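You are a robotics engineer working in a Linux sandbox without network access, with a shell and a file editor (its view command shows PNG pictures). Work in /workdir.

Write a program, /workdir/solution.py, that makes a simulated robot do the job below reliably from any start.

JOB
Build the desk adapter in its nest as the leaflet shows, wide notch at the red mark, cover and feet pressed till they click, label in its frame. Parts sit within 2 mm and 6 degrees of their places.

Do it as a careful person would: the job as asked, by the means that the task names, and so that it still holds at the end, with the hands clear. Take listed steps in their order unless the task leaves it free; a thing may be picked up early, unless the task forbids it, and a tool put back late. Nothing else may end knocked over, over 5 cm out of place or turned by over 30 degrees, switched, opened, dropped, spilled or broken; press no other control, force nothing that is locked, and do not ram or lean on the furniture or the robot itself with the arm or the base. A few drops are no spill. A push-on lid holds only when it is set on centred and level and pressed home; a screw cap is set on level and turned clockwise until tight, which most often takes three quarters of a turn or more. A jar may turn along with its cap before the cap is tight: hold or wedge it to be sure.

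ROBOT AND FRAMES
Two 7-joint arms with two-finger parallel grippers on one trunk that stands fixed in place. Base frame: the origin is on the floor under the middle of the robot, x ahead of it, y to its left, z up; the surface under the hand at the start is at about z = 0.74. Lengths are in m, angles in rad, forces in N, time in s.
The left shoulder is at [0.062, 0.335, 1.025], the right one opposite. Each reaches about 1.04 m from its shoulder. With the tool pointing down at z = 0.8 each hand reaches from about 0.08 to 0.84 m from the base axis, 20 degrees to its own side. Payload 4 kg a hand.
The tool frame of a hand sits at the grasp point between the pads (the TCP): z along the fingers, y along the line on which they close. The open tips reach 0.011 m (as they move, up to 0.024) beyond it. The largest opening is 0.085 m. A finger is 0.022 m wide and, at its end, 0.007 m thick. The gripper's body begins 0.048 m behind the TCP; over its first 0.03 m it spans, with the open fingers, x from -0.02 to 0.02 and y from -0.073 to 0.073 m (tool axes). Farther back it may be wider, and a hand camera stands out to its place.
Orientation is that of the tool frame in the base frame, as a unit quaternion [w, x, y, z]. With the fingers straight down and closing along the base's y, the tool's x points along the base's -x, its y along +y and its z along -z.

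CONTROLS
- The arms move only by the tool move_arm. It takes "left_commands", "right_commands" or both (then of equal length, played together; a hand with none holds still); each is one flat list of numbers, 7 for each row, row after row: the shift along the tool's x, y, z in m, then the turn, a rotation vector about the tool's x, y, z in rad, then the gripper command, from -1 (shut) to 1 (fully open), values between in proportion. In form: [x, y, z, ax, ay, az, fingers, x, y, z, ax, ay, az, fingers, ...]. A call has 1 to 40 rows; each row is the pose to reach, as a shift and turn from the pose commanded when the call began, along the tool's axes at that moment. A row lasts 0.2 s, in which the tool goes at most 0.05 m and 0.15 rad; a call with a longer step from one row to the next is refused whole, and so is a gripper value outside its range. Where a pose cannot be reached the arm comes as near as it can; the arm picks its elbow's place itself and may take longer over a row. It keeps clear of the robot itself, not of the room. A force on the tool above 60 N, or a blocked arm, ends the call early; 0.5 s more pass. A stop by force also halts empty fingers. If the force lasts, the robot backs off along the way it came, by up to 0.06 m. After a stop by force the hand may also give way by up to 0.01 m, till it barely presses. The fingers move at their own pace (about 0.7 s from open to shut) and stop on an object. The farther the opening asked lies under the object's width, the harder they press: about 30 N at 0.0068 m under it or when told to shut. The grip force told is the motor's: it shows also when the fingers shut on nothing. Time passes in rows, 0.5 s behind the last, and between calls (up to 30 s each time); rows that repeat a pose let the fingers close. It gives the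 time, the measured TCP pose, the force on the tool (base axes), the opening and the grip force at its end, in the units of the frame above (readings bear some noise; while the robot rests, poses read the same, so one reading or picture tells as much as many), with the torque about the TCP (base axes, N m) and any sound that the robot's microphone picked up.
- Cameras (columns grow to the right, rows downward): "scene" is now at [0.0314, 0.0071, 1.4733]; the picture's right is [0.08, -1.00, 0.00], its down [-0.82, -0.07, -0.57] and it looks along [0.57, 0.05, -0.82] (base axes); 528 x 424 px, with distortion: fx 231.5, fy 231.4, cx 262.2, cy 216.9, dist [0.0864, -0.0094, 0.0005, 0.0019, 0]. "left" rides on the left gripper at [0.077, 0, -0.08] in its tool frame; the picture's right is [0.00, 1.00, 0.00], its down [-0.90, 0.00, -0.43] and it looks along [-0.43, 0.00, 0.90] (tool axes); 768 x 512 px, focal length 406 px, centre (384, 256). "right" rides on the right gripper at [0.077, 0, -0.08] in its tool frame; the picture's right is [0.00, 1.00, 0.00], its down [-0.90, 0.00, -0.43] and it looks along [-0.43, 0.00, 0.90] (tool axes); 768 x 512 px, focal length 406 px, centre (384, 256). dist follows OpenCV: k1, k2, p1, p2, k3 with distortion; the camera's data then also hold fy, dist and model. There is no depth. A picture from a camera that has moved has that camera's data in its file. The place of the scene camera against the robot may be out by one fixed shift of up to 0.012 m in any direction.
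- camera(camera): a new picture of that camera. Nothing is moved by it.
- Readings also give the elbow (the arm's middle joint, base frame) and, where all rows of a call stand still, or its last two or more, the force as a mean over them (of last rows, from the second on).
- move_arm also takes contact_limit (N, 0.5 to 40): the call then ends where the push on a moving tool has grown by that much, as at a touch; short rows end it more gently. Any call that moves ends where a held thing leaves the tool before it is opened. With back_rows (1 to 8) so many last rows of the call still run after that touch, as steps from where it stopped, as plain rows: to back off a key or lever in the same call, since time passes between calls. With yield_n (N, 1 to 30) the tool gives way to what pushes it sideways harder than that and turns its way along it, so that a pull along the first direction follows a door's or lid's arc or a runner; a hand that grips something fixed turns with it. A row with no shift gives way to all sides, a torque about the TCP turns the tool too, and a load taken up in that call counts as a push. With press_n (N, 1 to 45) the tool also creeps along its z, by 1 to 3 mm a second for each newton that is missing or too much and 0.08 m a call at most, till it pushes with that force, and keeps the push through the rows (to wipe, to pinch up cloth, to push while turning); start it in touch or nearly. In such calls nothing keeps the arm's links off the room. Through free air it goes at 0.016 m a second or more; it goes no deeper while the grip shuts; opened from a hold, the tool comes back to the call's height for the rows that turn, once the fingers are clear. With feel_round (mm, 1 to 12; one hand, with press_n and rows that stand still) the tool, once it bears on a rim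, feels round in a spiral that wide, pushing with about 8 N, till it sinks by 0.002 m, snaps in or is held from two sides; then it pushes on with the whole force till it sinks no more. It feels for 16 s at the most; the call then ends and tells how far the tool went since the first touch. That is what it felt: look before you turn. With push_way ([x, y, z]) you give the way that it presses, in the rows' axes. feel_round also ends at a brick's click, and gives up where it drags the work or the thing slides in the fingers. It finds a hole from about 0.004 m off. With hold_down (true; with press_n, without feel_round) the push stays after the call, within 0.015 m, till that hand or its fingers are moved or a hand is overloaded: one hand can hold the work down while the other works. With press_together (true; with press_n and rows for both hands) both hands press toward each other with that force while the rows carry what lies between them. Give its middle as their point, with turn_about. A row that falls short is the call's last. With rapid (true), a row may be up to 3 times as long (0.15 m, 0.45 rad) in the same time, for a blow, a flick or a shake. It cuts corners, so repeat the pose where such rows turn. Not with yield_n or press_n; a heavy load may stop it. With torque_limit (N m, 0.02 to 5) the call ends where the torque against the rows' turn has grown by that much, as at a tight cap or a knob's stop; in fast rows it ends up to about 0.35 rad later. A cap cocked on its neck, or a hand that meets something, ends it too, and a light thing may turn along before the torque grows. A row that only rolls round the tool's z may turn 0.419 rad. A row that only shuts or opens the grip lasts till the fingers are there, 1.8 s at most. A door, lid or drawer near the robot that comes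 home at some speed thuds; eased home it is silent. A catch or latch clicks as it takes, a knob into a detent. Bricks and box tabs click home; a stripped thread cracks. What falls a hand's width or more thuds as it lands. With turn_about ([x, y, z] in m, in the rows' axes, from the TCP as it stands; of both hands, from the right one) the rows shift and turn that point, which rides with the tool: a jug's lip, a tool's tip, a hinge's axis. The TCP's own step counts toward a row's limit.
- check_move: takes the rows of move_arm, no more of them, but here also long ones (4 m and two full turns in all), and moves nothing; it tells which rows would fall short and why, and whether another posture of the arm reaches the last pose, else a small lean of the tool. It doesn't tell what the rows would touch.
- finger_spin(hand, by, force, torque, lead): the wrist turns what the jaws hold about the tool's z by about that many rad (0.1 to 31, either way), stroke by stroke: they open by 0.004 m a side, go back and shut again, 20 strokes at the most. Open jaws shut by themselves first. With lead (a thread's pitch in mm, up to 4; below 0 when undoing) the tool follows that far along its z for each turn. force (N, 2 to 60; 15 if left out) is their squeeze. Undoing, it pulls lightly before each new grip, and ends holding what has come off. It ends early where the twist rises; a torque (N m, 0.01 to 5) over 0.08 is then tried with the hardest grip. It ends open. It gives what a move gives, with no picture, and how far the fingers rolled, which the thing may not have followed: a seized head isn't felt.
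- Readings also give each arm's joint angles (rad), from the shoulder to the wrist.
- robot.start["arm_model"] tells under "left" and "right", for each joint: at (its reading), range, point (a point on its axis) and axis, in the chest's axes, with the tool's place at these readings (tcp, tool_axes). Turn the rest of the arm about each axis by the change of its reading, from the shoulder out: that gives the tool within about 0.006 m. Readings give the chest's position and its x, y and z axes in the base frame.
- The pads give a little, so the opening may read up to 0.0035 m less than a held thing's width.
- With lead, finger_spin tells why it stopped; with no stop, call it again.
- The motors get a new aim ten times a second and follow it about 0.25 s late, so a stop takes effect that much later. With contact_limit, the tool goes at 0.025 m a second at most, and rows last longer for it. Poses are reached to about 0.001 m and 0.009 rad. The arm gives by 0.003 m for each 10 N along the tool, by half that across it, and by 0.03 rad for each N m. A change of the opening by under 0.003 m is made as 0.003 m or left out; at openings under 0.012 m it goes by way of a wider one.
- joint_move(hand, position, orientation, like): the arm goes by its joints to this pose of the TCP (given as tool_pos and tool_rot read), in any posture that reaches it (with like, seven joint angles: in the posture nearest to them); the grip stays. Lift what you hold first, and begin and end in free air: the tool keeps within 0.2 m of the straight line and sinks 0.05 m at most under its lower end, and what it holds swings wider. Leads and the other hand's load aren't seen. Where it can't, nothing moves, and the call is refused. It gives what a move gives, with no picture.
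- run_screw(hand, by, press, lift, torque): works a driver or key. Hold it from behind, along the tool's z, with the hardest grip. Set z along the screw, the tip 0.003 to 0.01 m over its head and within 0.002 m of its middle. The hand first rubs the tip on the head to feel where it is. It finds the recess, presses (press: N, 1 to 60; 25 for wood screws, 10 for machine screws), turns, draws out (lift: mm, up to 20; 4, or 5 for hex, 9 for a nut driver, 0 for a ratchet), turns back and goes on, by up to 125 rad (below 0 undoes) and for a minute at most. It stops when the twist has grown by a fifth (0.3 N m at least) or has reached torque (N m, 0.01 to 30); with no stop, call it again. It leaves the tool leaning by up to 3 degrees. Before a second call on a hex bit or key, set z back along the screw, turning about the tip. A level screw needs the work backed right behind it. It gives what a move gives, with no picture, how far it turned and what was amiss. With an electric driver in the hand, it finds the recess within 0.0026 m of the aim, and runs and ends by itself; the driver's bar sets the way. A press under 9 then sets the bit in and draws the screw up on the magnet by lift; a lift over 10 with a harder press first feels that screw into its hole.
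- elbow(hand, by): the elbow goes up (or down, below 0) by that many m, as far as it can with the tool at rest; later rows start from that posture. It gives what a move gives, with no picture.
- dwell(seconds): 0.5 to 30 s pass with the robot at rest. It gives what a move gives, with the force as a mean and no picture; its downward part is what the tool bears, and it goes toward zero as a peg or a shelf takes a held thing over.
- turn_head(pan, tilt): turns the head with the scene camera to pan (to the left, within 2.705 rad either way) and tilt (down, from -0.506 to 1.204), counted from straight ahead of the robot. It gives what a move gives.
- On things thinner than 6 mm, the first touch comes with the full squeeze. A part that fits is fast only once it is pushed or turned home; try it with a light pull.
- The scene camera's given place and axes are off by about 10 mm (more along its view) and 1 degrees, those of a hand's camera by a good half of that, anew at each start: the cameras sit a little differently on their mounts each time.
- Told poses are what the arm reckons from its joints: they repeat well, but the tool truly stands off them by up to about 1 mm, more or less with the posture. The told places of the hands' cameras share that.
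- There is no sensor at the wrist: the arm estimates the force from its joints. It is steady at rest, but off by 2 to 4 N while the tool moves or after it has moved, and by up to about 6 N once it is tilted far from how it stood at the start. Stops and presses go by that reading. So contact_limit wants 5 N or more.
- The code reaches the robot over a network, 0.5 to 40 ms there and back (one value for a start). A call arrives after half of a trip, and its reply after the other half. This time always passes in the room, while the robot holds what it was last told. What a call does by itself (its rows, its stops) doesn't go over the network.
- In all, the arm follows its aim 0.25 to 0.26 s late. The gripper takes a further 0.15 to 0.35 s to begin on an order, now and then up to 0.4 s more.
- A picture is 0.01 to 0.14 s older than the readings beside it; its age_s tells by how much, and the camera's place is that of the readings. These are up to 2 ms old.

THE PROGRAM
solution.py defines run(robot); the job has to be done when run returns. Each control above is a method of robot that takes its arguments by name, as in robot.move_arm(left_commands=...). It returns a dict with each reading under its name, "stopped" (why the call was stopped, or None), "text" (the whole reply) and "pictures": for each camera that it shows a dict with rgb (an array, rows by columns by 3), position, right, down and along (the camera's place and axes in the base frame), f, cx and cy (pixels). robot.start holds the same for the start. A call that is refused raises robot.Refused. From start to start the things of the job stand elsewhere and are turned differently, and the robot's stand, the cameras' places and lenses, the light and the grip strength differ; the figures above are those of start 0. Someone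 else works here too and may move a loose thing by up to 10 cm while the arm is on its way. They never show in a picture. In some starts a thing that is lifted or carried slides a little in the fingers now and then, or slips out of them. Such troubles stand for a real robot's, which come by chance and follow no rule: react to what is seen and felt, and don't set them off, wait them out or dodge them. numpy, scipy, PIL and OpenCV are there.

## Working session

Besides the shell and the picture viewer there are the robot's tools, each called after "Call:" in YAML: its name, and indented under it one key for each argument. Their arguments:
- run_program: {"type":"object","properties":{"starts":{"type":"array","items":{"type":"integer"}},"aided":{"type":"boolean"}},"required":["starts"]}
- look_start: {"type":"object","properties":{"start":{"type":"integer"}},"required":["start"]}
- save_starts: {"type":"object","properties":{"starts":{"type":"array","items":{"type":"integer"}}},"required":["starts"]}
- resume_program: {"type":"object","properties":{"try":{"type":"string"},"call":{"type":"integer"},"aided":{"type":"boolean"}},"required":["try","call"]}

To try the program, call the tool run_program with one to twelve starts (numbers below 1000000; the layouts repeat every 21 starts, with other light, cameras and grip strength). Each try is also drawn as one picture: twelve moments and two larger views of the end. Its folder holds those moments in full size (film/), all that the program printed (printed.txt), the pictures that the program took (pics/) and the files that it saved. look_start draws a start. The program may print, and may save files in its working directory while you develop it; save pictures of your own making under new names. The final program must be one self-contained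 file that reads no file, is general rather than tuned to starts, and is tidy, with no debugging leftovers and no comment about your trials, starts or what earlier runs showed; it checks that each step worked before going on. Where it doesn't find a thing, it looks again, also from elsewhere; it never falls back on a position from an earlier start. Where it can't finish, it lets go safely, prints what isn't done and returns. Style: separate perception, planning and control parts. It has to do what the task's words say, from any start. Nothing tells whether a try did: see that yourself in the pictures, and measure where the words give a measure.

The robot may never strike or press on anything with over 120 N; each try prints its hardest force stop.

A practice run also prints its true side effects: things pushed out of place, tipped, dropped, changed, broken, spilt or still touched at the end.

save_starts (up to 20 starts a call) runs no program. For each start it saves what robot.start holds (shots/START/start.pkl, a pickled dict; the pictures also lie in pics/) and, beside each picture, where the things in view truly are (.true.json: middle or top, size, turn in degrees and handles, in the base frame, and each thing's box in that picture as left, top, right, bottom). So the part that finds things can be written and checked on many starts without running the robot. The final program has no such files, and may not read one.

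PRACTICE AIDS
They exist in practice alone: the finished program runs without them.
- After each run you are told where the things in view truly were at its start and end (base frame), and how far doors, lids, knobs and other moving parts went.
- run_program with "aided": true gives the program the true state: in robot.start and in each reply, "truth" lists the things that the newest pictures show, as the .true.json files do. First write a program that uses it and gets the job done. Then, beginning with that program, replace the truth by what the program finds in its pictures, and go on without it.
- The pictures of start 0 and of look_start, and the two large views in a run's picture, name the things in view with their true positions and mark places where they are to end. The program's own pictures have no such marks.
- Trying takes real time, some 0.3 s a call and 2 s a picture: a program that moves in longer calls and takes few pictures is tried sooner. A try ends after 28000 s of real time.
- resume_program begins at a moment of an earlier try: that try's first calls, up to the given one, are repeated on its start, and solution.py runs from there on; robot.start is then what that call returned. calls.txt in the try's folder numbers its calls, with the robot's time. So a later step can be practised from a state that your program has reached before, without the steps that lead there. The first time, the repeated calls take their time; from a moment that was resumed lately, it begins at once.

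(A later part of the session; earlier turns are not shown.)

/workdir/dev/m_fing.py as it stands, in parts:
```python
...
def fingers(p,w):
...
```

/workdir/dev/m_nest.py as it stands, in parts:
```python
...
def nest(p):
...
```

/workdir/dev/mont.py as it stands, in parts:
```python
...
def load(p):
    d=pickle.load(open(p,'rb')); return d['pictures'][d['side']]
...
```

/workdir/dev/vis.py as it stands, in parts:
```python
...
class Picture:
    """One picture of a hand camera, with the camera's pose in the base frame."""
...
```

View /workdir/dev/v.png

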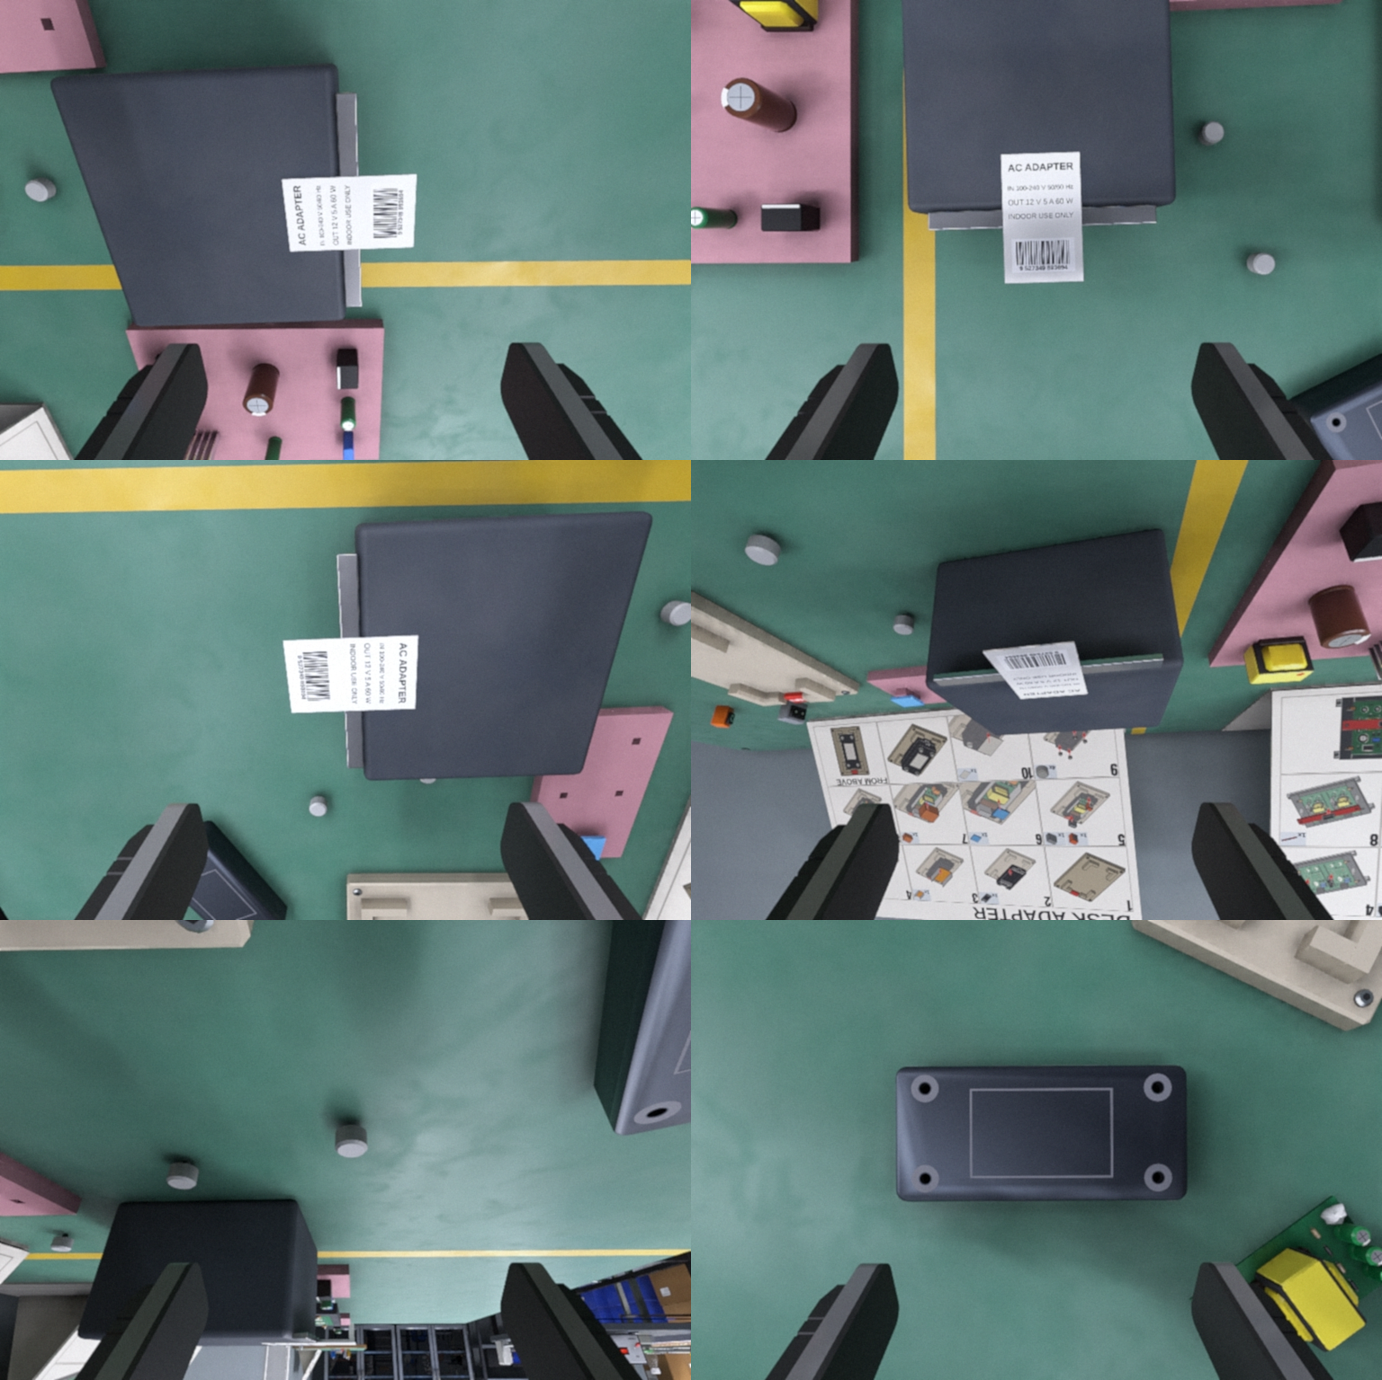

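```bash
cd /workdir/dev; python -c "
import pickle,numpy as np
np.set_printoptions(precision=4,suppress=True)
s=pickle.load(open('../shots/0/start.pkl','rb'))
for k,v in s.items():
    if k not in('pictures','arm_model','text'): print(k,v)
m=s['arm_model']
for side in m:
    print(side, type(m[side]), [k for k in m[side]] if isinstance(m[side],dict) else '')
    print(m[side])
print({k:(v if k!='rgb' else v.shape) for k,v in s['pictures']['left'].items()})
d=pickle.load(open('../runs/008_start10/left3.pkl','rb')); print(d['last']['text']); print(d['last'].keys()); print(d['text'])
"; grep -i -A3 "check" ../runs/00[2458]*/printed.txt | head -40; cat ../runs/008_start10/printed.txt | tail -30 | cut -c1-400
```

```text
stopped None
clock 0.0
left_tool_pos [0.5726, 0.3785, 0.9828]
left_tool_rot [0.001, -0.001, 1.0, -0.001]
left_wrist_force [0.0, 0.0, 0.0]
left_ft_torque [0.0, 0.0, 0.0]
left_width 0.0851
left_gripper_force 0.1
left_joint angles [0.337, 0.609, 0.766, 1.36, -0.422, 1.337, -2.709]
left_elbow [0.293, 0.2559, 1.3668]
right_tool_pos [0.5172, -0.1665, 1.0323]
right_tool_rot [0.0, 0.0, 1.0, 0.0]
right_wrist_force [0.0, 0.0, 0.0]
right_ft_torque [0.0, 0.0, 0.0]
right_width 0.0851
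right_gripper_force 0.0
right_joint angles [-0.077, 0.531, -0.714, 1.323, 0.342, 1.41, 2.52]
right_elbow [0.2681, -0.3528, 1.3898]
chest position [-0.0001, 0.0001, 1.0248]
chest axes [[1.0, 0.0004, 0.0], [-0.0004, 1.0, 0.0], [0.0, 0.0, 1.0]]
head pan, tilt [0.08, 0.96]
left <class 'dict'> ['at', 'range', 'point', 'axis', 'slides', 'tcp', 'tool_axes']
{'at': [0.33755, 0.60895, 0.7669, 1.35961, -0.42167, 1.3371, -2.70858], 'range': [[-3.05433, 3.05433], [-2.19911, 2.19911], [-3.05433, 3.05433], [0.03491, 2.53073], [-3.05433, 3.05433], [-2.04204, 2.04204], [-3.05433, 3.05433]], 'point': [[0.06, 0.33, -0.1284], [0.0618, 0.3351, 0.0], [0.1774, 0.3012, 0.1726], [0.2929, 0.2559, 0.3426], [0.4788, 0.3356, 0.292], [0.5724, 0.3788, 0.2675], [0.5727, 0.3785, 0.1001]], 'axis': [[0.0, 0.0, -1.0], [0.3312, 0.9436, 0.0], [0.5397, -0.1894, 0.8203], [-0.2986, 0.868, 0.3969], [0.8828, 0.4092, -0.2308], [-0.4209, 0.9071, -0.0015], [0.0014, -0.001, -1.0]], 'slides': [False, False, False, False, False, False, False], 'tcp': [0.5729, 0.3783, -0.042], 'tool_axes': [[-1.0, -0.0015, -0.0014], [-0.0015, 1.0, -0.001], [0.0014, -0.001, -1.0]]}
right <class 'dict'> ['at', 'range', 'point', 'axis', 'slides', 'tcp', 'tool_axes']
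{'at': [-0.07627, 0.53075, -0.71297, 1.32279, 0.34139, 1.41075, 2.52078], 'range': [[-3.05433, 3.05433], [-2.19911, 2.19911], [-3.05433, 3.05433], [0.03491, 2.53073], [-3.05433, 3.05433], [-2.04204, 2.04204], [-3.05433, 3.05433]], 'point': [[0.06, -0.33, -0.1284], [0.0596, -0.3354, 0.0], [0.1653, -0.3498, 0.1814], [0.2682, -0.3529, 0.365], [0.4323, -0.228, 0.3339], [0.5173, -0.167, 0.317], [0.5171, -0.1668, 0.1495]], 'axis': [[0.0, 0.0, 1.0], [0.0761, 0.9971, 0.0], [-0.5047, 0.0385, -0.8624], [-0.5049, 0.7972, 0.3311], [-0.8027, -0.5746, 0.1594], [-0.582, 0.8132, 0.0005], [0.0003, -0.0004, 1.0]], 'slides': [False, False, False, False, False, False, False], 'tcp': [0.5171, -0.1667, 0.0075], 'tool_axes': [[-1.0, -0.0004, 0.0003], [-0.0004, 1.0, 0.0004], [-0.0003, 0.0004, -1.0]]}
{'position': array([0.4951, 0.3783, 1.0623]), 'right': array([-0.0021,  1.    , -0.001 ]), 'down': array([0.9017, 0.0023, 0.4325]), 'along': array([ 0.4325,  0.    , -0.9017]), 'f': 406.4, 'cx': 384.0, 'cy': 256.0, 'age_s': 0.107, 'rgb': (512, 768, 3)}
clock: 55.0
left_tool_pos: [0.5476, -0.0409, 0.9562]
left_tool_rot: [-0.002, 0.708, -0.707, -0.001]
left_wrist_force: [0.1, 0.8, -0.7]
left_ft_torque: [-0.23, -0.05, -0.17]
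left_width: 0.0851
left_gripper_force: 0.1
left_joint angles: [0.485, 0.84, -0.417, 0.922, 0.314, 1.433, 0.75]
left_elbow: [0.3381, 0.1899, 1.307]
right_tool_pos: [0.3998, -0.4502, 0.9996]
right_tool_rot: [0.0, 0.731, -0.683, -0.003]
right_wrist_force: [-1.2, 0.0, -0.9]
right_ft_torque: [-0.03, -0.17, -0.09]
right_width: 0.0851
right_gripper_force: 0.0
right_joint angles: [-0.101, 0.178, 0.29, 1.824, -0.058, 1.154, -1.093]
right_elbow: [0.135, -0.343, 1.4389]
left joints allow a turn about the tool's z of: [2.618, -4.189]
chest position: [0.0001, 0.0, 1.0248]
chest axes: [[1.0, 0.0, -0.0001], [0.0, 1.0, 0.0], [0.0001, 0.0, 1.0]]
head pan, tilt: [0.037, 1.038]
dict_keys(['stopped', 'text', 'clock', 'left_tool_pos', 'left_tool_rot', 'left_wrist_force', 'left_ft_torque', 'left_width', 'left_gripper_force', 'left_joint angles', 'left_elbow', 'right_tool_pos', 'right_tool_rot', 'right_wrist_force', 'right_ft_torque', 'right_width', 'right_gripper_force', 'right_joint angles', 'right_elbow', "left joints allow a turn about the tool's z of", 'chest position', 'chest axes', 'head pan, tilt'])
taken
    [ 0.3501 -0.0199  0.7616] [ 0.3501 -0.0199  0.7636] [-0.1  1.6  4.9]
    [ 0.3501 -0.0199  0.7626] [ 0.3501 -0.0199  0.7636] [0.2 1.  3.2]
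    [ 0.3501 -0.0199  0.7636] [ 0.35   -0.0199  0.7636] [0.5 0.9 1.1]
    [ 0.3501 -0.0199  0.7646] [ 0.3501 -0.0202  0.7646] [0.5 1.  0.4]
    [ 0.3501 -0.0199  0.7656] [ 0.3502 -0.02    0.7659] [0.  0.8 0.1]
    [ 0.3501 -0.0199  0.7666] [ 0.3503 -0.0202  0.7669] [0.4 0.6 0.2]
before [ 0.3506 -0.0205  0.7721] [0.8 1.1 0.1]
touch -0.6 0.0168 [ 0.3501 -0.0205  0.7641] [ 1.   1.6 -0.2] stopped in row 7 (left hand): the force on the tool changed by as much as was asked; the commanded pose now lies on the row's line, as far along as the tool got 115.3
    [ 0.3501 -0.0205  0.7621] [ 0.3501 -0.0205  0.7641] [0.2 2.2 3.5]
    [ 0.3501 -0.0205  0.7631] [ 0.3501 -0.0205  0.7641] [0.6 1.8 1.7]
    [ 0.3501 -0.0205  0.7641] [ 0.3501 -0.0204  0.7641] [ 0.7  1.4 -0.4]
    [ 0.3501 -0.0205  0.7651] [ 0.3503 -0.0205  0.765 ] [ 0.9  1.2 -1. ]
    [ 0.3501 -0.0205  0.7661] [ 0.3502 -0.0207  0.766 ] [ 0.8  1.4 -0.6]
    [ 0.3501 -0.0205  0.7671] [ 0.3501 -0.0205  0.767 ] [ 0.9  1.2 -1. ]
before [ 0.3502 -0.0195  0.7713] [1.  2.  0.6]
touch 0 0.0429 [ 0.3495 -0.0197  0.7617] [0.4 1.  0.5] stopped in row 8 (left hand): the force on the tool changed by as much as was asked; the commanded pose now lies on the row's line, as far along as the tool got 125.2
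    [ 0.3495 -0.0197  0.7597] [ 0.3496 -0.02    0.7616] [0.  1.1 4.3]
    [ 0.3495 -0.0197  0.7607] [ 0.3496 -0.02    0.7616] [0.6 0.9 2.6]
    [ 0.3495 -0.0197  0.7617] [ 0.3496 -0.02    0.7617] [0.6 0.6 0.5]
    [ 0.3495 -0.0197  0.7627] [ 0.3498 -0.0201  0.7631] [ 0.8  0.3 -0.5]
    [ 0.3495 -0.0197  0.7637] [ 0.3499 -0.0201  0.764 ] [ 0.7  0.2 -0.4]
    [ 0.3495 -0.0197  0.7647] [ 0.35   -0.0202  0.7651] [ 0.5  0.5 -0.3]
before [ 0.3509 -0.0204  0.7605] [-0.5  1.9  0.7]
touch 1 0.0848 [ 0.3504 -0.02    0.7508] [ 0.3  1.6 -0.2] stopped in row 8 (left hand): the force on the tool changed by as much as was asked; the commanded pose now lies on the row's line, as far along as the tool got 135.2
    [ 0.3504 -0.02    0.7488] [ 0.3504 -0.0201  0.7506] [-0.3  1.9  3.1]
    [ 0.3504 -0.02    0.7498] [ 0.3504 -0.0201  0.7506] [0.2 1.9 1.5]
    [ 0.3504 -0.02    0.7508] [ 0.3504 -0.02    0.7508] [ 0.4  1.7 -0.4]
    [ 0.3504 -0.02    0.7518] [ 0.3503 -0.02    0.7518] [ 0.3  2.1 -0.6]
    [ 0.3504 -0.02    0.7528] [ 0.3503 -0.0201  0.7529] [ 0.8  2.  -0.8]
    [ 0.3504 -0.02    0.7538] [ 0.3504 -0.02    0.7539] [ 1.2  1.6 -1.2]
```

View /workdir/dev/scenes.png

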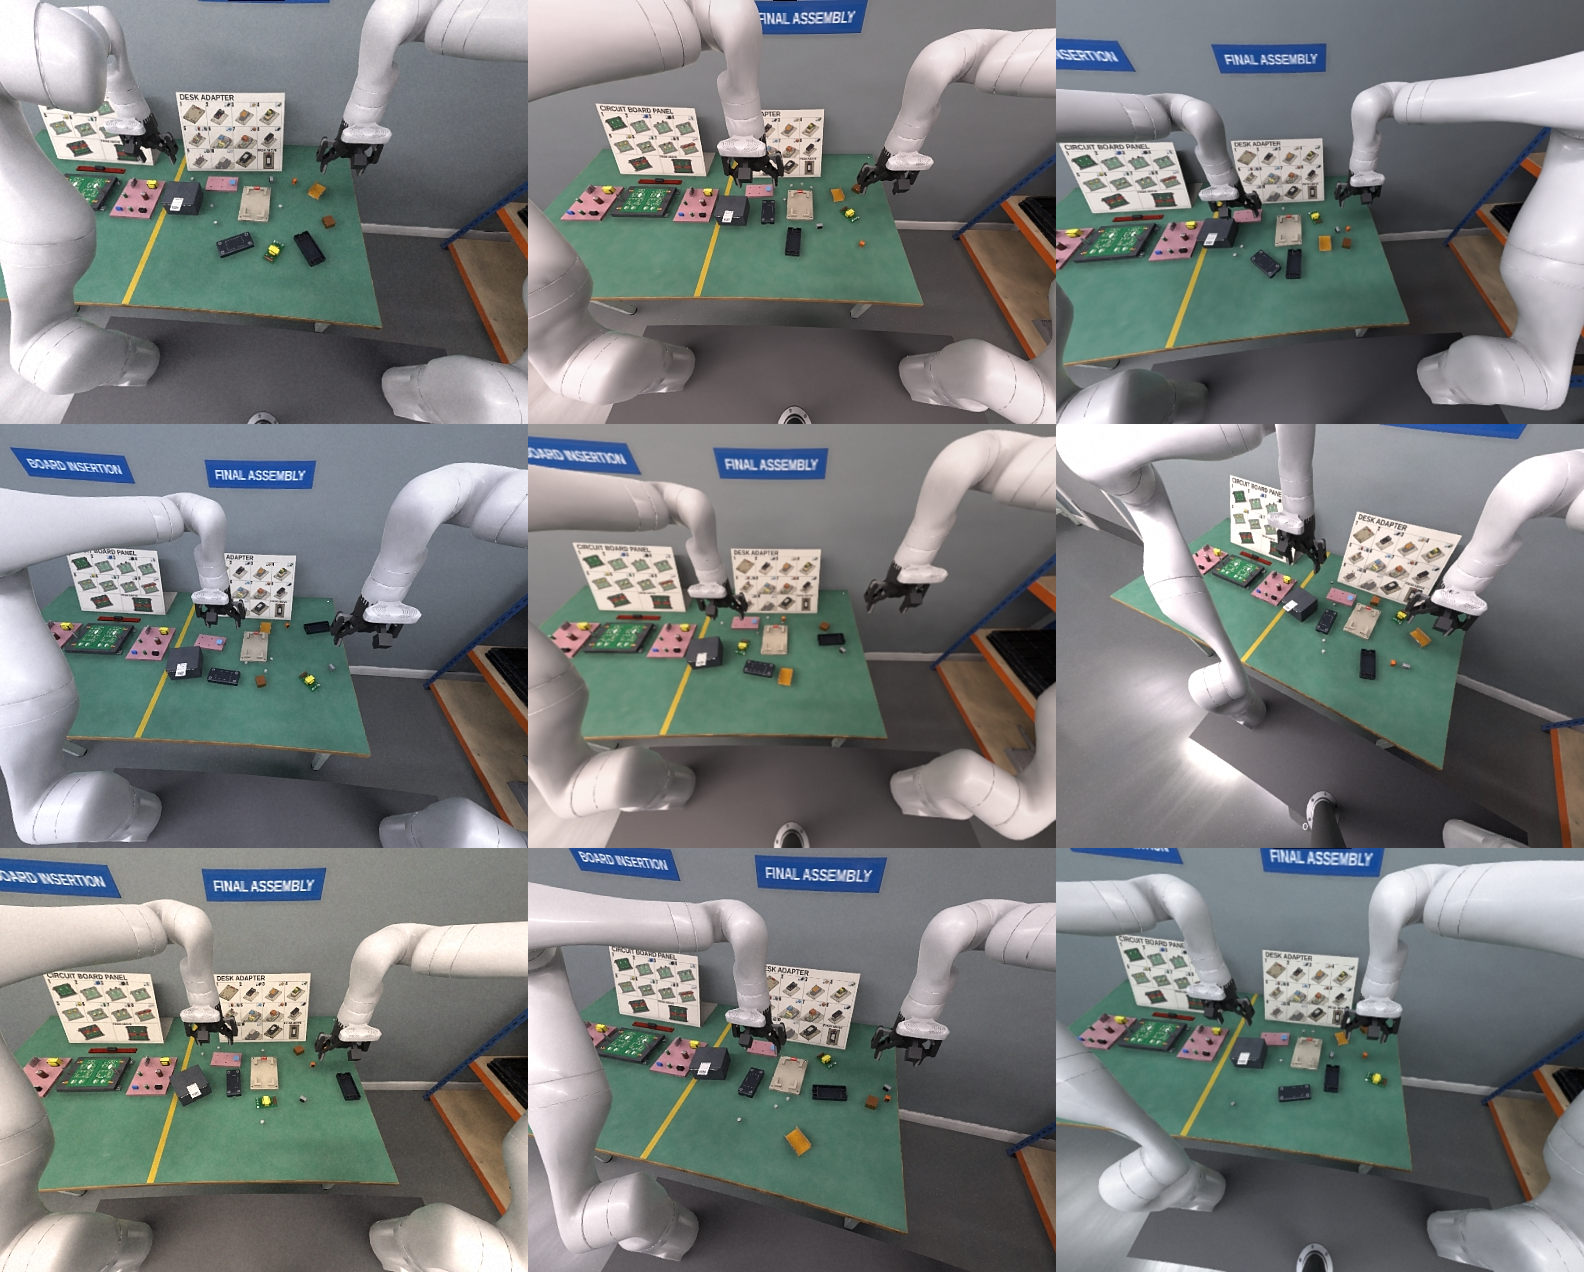

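```bash
mkdir -p /workdir/dev/src; cd /workdir/dev; df -h /workdir | tail -1; ls ../runs/008_start10/pics | head -5; cat ../runs/008_start10/pics/$(ls ../runs/008_start10/pics | grep json | sed -n 3p); head -12 ../runs/008_start10/calls.txt
cat > src/00_geometry.py <<'EOF'
"""Builds the desk adapter in its nest.

Geometry and Models hold the arithmetic and the shapes of the things. Perception finds the things
in the pictures of the hand cameras, Planning chooses hands, grips and ways, Control moves the arms,
and Job goes through the leaflet, checking each step before the next.

Poses are 4x4 matrices in the base frame. Each part's own origin is the middle of its underside,
and its own y points to the red mark once it is in its place.
"""
import itertools
from dataclasses import dataclass, field

import cv2
import numpy as np
from scipy.spatial.transform import Rotation

# ======================================================================================== Geometry

MM = 1e-3
DEG = np.pi / 180
EX, EY, EZ = np.eye(3)
QUADRANTS = ((1, 1), (-1, 1), (-1, -1), (1, -1))
norm = np.linalg.norm


def turn(vector):
    """Rotation matrix of a rotation vector."""
    return cv2.Rodrigues(np.asarray(vector, float))[0]


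def turn_of(R):
    return Rotation.from_matrix(R).as_rotvec()


def swing(a, b):
    """The shortest turn from the direction a to the direction b, as a rotation vector."""
    axis = np.cross(a, b)
    return unit(axis) * np.arctan2(norm(axis), a @ b)


def frame(p=(0, 0, 0), R=None):
    T = np.eye(4)
    T[:3, 3] = p
    if R is not None:
        T[:3, :3] = R
    return T


def flat(x, y, z, yaw=0.0):
    return frame((x, y, z), turn(EZ * yaw))


def inv(T):
    return frame(-T[:3, :3].T @ T[:3, 3], T[:3, :3].T)


def carry(T, points):
    return np.asarray(points) @ T[:3, :3].T + T[:3, 3]


def raised(T, height):
    return frame(EZ * height) @ T


def backed(T, distance):
    """The tool pose drawn back along the fingers."""
    return T @ frame(-EZ * distance)


def step_between(A, B):
    """Shift and rotation vector that lead from A to B, in the axes of A."""
    D = inv(A) @ B
    return np.r_[D[:3, 3], turn_of(D[:3, :3])]


def gap_between(A, B):
    step = step_between(A, B)
    return norm(step[:3]), norm(step[3:])


def blend(A, B, share):
    step = step_between(A, B) * share
    return A @ frame(step[:3], turn(step[3:]))


def unit(v):
    return v / (norm(v, axis=-1, keepdims=True) + 1e-12)


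def wrap(angle, period=2 * np.pi):
    return (angle + period / 2) % period - period / 2


def yaw_of(T):
    return np.arctan2(T[1, 0] - T[0, 1], T[0, 0] + T[1, 1])


def tilt_of(T):
    return np.arccos(np.clip(T[2, 2], -1, 1))


def grid(*axes):
    """All combinations of values from -half to half, for each (half, step)."""
    ranges = [np.arange(-round(half / step), round(half / step) + 1) * step for half, step in axes]
    return np.stack(np.meshgrid(*ranges, indexing='ij'), -1).reshape(-1, len(axes))


def hand_axes(heading, lean=0.0):
    """Fingers down, the camera on the side of `heading`, the fingers leant toward that side."""
    return turn(EZ * heading) @ np.diag([1.0, -1.0, -1.0]) @ turn(EY * lean)
EOF
cat > src/40_linkage.py <<'EOF'
# ======================================================================================== Planning


class Linkage:
    """What an arm can reach with its elbow up, and ways between poses that keep its wrist in range."""

    def __init__(self, start, side):
        model = start['arm_model'][side]
        joints = np.array(model['point'])
        self.shoulder = np.array(start['chest position']) + [*joints[0, :2], joints[1, 2]]
        self.upper, self.fore = norm(joints[3] - joints[1]), norm(joints[5] - joints[3])
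        self.hand = norm(model['tcp'] - joints[5])

    def forearm(self, point, along):
        """Distance from shoulder to wrist, and the forearm's axes, for a tool at `point`."""
        way = point - self.hand * along - self.shoulder
        d = norm(way)
        at_wrist = np.arccos(np.clip((d * d + self.fore ** 2 - self.upper ** 2) / (2 * d * self.fore), -1, 1))
        slope = at_wrist - np.arcsin(way[2] / d)
        return d, hand_axes(np.arctan2(way[1], way[0]), np.pi / 2 - slope)

    def posture(self, T):
        """Stretch of the arm, bend of the wrist, the tool's whole roll, and the last joint's part of it."""
        stretch, axes = self.forearm(T[:3, 3], T[:3, 2])
        local = axes.T @ T[:3, :3]
        bend, roll = tilt_of(local), yaw_of(local)
        sideways = wrap(np.arctan2(-local[1, 2], -local[0, 2]), np.pi if local[0, 2] > 0.3 else 2 * np.pi)
        if abs(sideways) > np.pi / 2 and bend < 1.0:
            sideways = wrap(sideways, np.pi)
        return stretch, bend, roll, roll - sideways * min(1.0, bend / 0.8)

    def strain(self, T):
        """0 for an easy pose, 1 at the edge of the arm's range, infinite beyond it."""
        stretch, bend, roll, last = self.posture(T)
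        full = self.upper + self.fore
        worst = max((stretch - 0.93 * full) / (0.06 * full), (0.32 - stretch) / 0.055, (bend - 1.7) / 0.27,
                    (max(abs(roll), abs(last)) - 2.55) / 0.4, 0.0)
        return worst if worst <= 1 else np.inf

    def sweep(self, A, B, roll=None, count=24):
        """Poses along the straight line from A to B; `roll` tells which way round the wrist now stands."""
        first, last = self.posture(A)[2], self.posture(B)[2]
        if roll is not None:
            first = roll + wrap(first - roll)
        if gap_between(A, B)[1] < 0.3 and abs(first + wrap(last - first)) < 3.4:
            return [blend(A, B, s) for s in np.linspace(0, 1, count)]
        tip, poses = swing(A[:3, 2], B[:3, 2]), []
        for s in np.linspace(0, 1, count):
            point, along = A[:3, 3] + s * (B[:3, 3] - A[:3, 3]), turn(tip * s) @ A[:3, 2]
            axes = self.forearm(point, along)[1]
            poses.append(frame(point, turn(swing(axes[:, 2], along)) @ axes @ turn(EZ * (first + s * (last - first)))))
        return poses
EOF
cat > src/60_arm.py <<'EOF'
# ========================================================================================= Control


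class Arm:
    """One arm: the pose last commanded (`aim`), its readings, and its moves."""

    def __init__(self, robot, side):
        self.robot, self.side = robot, side
        self.linkage = Linkage(robot.start, side)
        self.offset, self.opening, self.mount = np.zeros(3), WIDEST, MOUNT
        self.read(robot.start)
        self.picture(robot.start)
        self.aim = self.pose

    def read(self, reply):
        w, x, y, z = reply[self.side + '_tool_rot']
        point = np.array(reply[self.side + '_tool_pos']) + self.offset
        self.pose = frame(point, Rotation.from_quat([x, y, z, w]).as_matrix())
        self.width, self.force = reply[self.side + '_width'], np.array(reply[self.side + '_wrist_force'])
        joints = reply[self.side + '_joint angles']
        self.roll = (joints[4] + joints[6]) * (1 if self.side == 'left' else -1)
        self.stopped, self.text = reply['stopped'], reply['text']

    def picture(self, reply=None):
        """A picture from this hand. The camera's data also tell the tool's pose more finely than the readings."""
        data = (reply or self.robot.camera(camera=self.side))['pictures'][self.side]
        u, _, vt = np.linalg.svd(np.stack([data['right'], data['down'], data['along']], 1))
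        tool = frame(data['position'], u @ vt) @ inv(MOUNT)
        self.offset = self.offset + tool[:3, 3] - self.pose[:3, 3]
        self.pose = tool
        return Picture(data, tool, self.mount, self.width)

    def send(self, poses, **options):
        """One call of move_arm. Returns whether the arm came to the last pose."""
        order = float(np.clip(2 * self.opening / WIDEST - 1, -1, 1))
        rows = [float(value) for T in poses for value in (*step_between(self.aim, T), order)]
        self.read(self.robot.move_arm(**{self.side + '_commands': rows}, **options))
        distance, angle = gap_between(self.pose, poses[-1])
        there = not self.stopped and distance < 4 * MM and angle < 0.04
        self.aim = poses[-1] if there and 'press_n' not in options else self.pose
        return there

    def follow(self, way, speed=0.22, spin=0.7, **options):
        """Goes through these poses at up to `speed` m/s and `spin` rad/s, easing in and out."""
        way = [self.aim, *way]
        effort = [max(d / (0.2 * speed), a / (0.2 * spin), 1e-6) for d, a in map(gap_between, way, way[1:])]
        marks = np.r_[0, np.cumsum(effort)]
        count = int(np.ceil(marks[-1])) + 1
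        while True:
            paces = np.minimum(np.minimum(np.arange(1, count + 1), np.arange(count, 0, -1) - 0.6) / 2.5, 1.0)
            if paces.sum() >= marks[-1]:
                break
            count += 1
        places = np.interp(np.cumsum(paces) * marks[-1] / paces.sum(), marks, np.arange(len(way)))
        rows = [blend(way[k], way[k + 1], s - k) for s in places for k in [min(int(s), len(way) - 2)]]
        while rows:
            many = next((k for k, T in enumerate(rows[:40]) if gap_between(self.aim, T)[1] > 2.9), 40)
            if not self.send(rows[:many], **options):
                return False
            rows = rows[many:]
        return True

    def probe(self, T, limit=6.0, speed=0.015):
        """Goes straight to T, stopping at a touch. Returns whether it got there untouched."""
        distance, angle = gap_between(self.aim, T)
        count = int(np.clip(np.ceil(max(distance / (0.2 * speed), angle / 0.03)), 1, 40))
        return self.send([blend(self.aim, T, (k + 1) / count) for k in range(count)], contact_limit=limit)

    def grip(self, opening):
        self.opening = opening
        self.send([self.aim])

    def rest(self, rows=2):
        self.send([self.aim] * rows)
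EOF
python - <<'EOF'
import sys,pickle,glob,numpy as np
np.set_printoptions(precision=2,suppress=True,linewidth=170)
ns={}
exec(open('src/00_geometry.py').read()+open('src/40_linkage.py').read(),ns); globals().update(ns)
s=pickle.load(open('../shots/0/start.pkl','rb'))
L={k:Linkage(s,k) for k in('left','right')}; print(vars(L['left']))
for f in sorted(glob.glob('../runs/006_start0/*.pkl'))[::2]:
    d=pickle.load(open(f,'rb')); k=d['side']; r=d['last']; w,x,y,z=r[k+'_tool_rot']; T=frame(r[k+'_tool_pos'],Rotation.from_quat([x,y,z,w]).as_matrix()); q=np.array(r[k+'_joint angles']); sg=1 if k=='left' else -1
    print(f[-12:],k,np.array(L[k].posture(T)),q,round(sg*(q[4]+q[6]),2),round(L[k].strain(T),2))
EOF
```

```text
/dev/vda        252G  1.7G   80G   3% /
000_left.json
000_left.png
000_right.json
000_right.png
000_scene.json
{"position": [0.0249, 0.003, 1.4666], "right": [0.0374, -0.9993, 0.0], "down": [-0.8611, -0.0322, -0.5074], "along": [0.5071, 0.019, -0.8617], "f": 239.1, "cx": 262.2, "cy": 216.9, "fy": 238.9, "dist": [0.0864, -0.0094, 0.0005, 0.0019, 0], "model": "radial", "age_s": 0.113}1 4.8 s move_arm
2 7.9 s move_arm
3 11.2 s move_arm
4 12.3 s move_arm
5 12.4 s camera
6 13.3 s move_arm
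7 13.4 s camera
8 14.5 s move_arm
9 14.6 s camera
10 15.9 s move_arm
11 15.9 s camera
12 17.7 s move_arm
{'shoulder': array([0.06, 0.33, 1.02]), 'upper': np.float64(0.4207785759755361), 'fore': np.float64(0.31442752742086694), 'hand': np.float64(0.30950080775338856)}
0/block0.pkl right [ 0.7   1.26 -2.36 -2.23] [ 0.47  1.17  0.23  0.61 -0.09  1.26  2.31] -2.22 0.43
0/block2.pkl right [ 0.74  1.81 -0.69 -0.56] [ 0.42  1.39  0.5   0.03 -0.37  1.81  0.57] -0.2 inf
0/board1.pkl left [ 0.47  0.73 -1.78 -1.42] [ 0.58  0.64 -0.02  1.77 -0.38  0.73 -1.4 ] -1.78 0.0
0/board3.pkl left [0.51 0.95 1.25 0.96] [ 0.59  0.79 -0.54  1.6   0.68  1.09  0.65] 1.33 0.0
rt0/can0.pkl right [0.53 0.98 1.39 0.99] [ 0.28  0.78  0.38  1.57 -0.67  1.08 -0.78] 1.44 0.0
t0/chan0.pkl right [0.61 0.94 0.86 1.03] [ 0.66  0.97  0.65  1.22 -0.48  0.99 -0.62] 1.09 0.0
t0/chan2.pkl right [ 0.63  1.   -2.35 -2.19] [ 0.41  0.96  0.25  1.08 -0.08  0.99  2.33] -2.25 0.0
0/cover1.pkl left [ 0.34  0.53 -1.32 -1.96] [ 1.36  0.57  0.56  2.23  0.4   0.34 -1.72] -1.32 0.0
0/cover3.pkl left [ 0.33  0.36 -2.36 -2.  ] [ 0.33  0.4   0.07  2.25 -0.86  0.38 -1.5 ] -2.36 0.0
0/label0.pkl left [0.51 0.96 1.68 1.67] [-0.42  0.59 -0.49  1.64  0.33  0.99  1.4 ] 1.72 0.0
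0/label2.pkl left [ 0.51  0.96 -1.53 -1.53] [ 0.42  0.61  0.71  1.67 -0.45  1.04 -1.13] -1.57 0.0
t0/nest0.pkl left [ 0.74  2.11 -2.69 -2.8 ] [ 0.46  1.3   0.52  0.08 -0.39  2.07 -2.77] -3.17 inf
t0/nest2.pkl left [ 0.63  1.18 -1.2  -1.2 ] [ 0.5   0.9   0.17  1.08 -0.14  1.18 -1.11] -1.26 0.0
t0/nest4.pkl left [ 0.63  1.14 -0.42 -0.42] [ 0.38  0.89 -0.07  1.11  0.06  1.15 -0.45] -0.39 0.0
t0/nest6.pkl left [0.64 1.19 1.97 1.96] [ 0.16  0.99 -0.58  1.02  0.51  1.26  1.69] 2.19 0.0
0/shell1.pkl right [ 0.45  0.8  -1.45 -1.09] [ 0.65  0.57 -0.11  1.87  0.43  0.82  1.02] -1.46 0.0
0/shell3.pkl right [0.44 0.78 1.46 1.11] [ 0.63  0.59  0.46  1.9  -0.66  0.9  -0.82] 1.48 0.0
```

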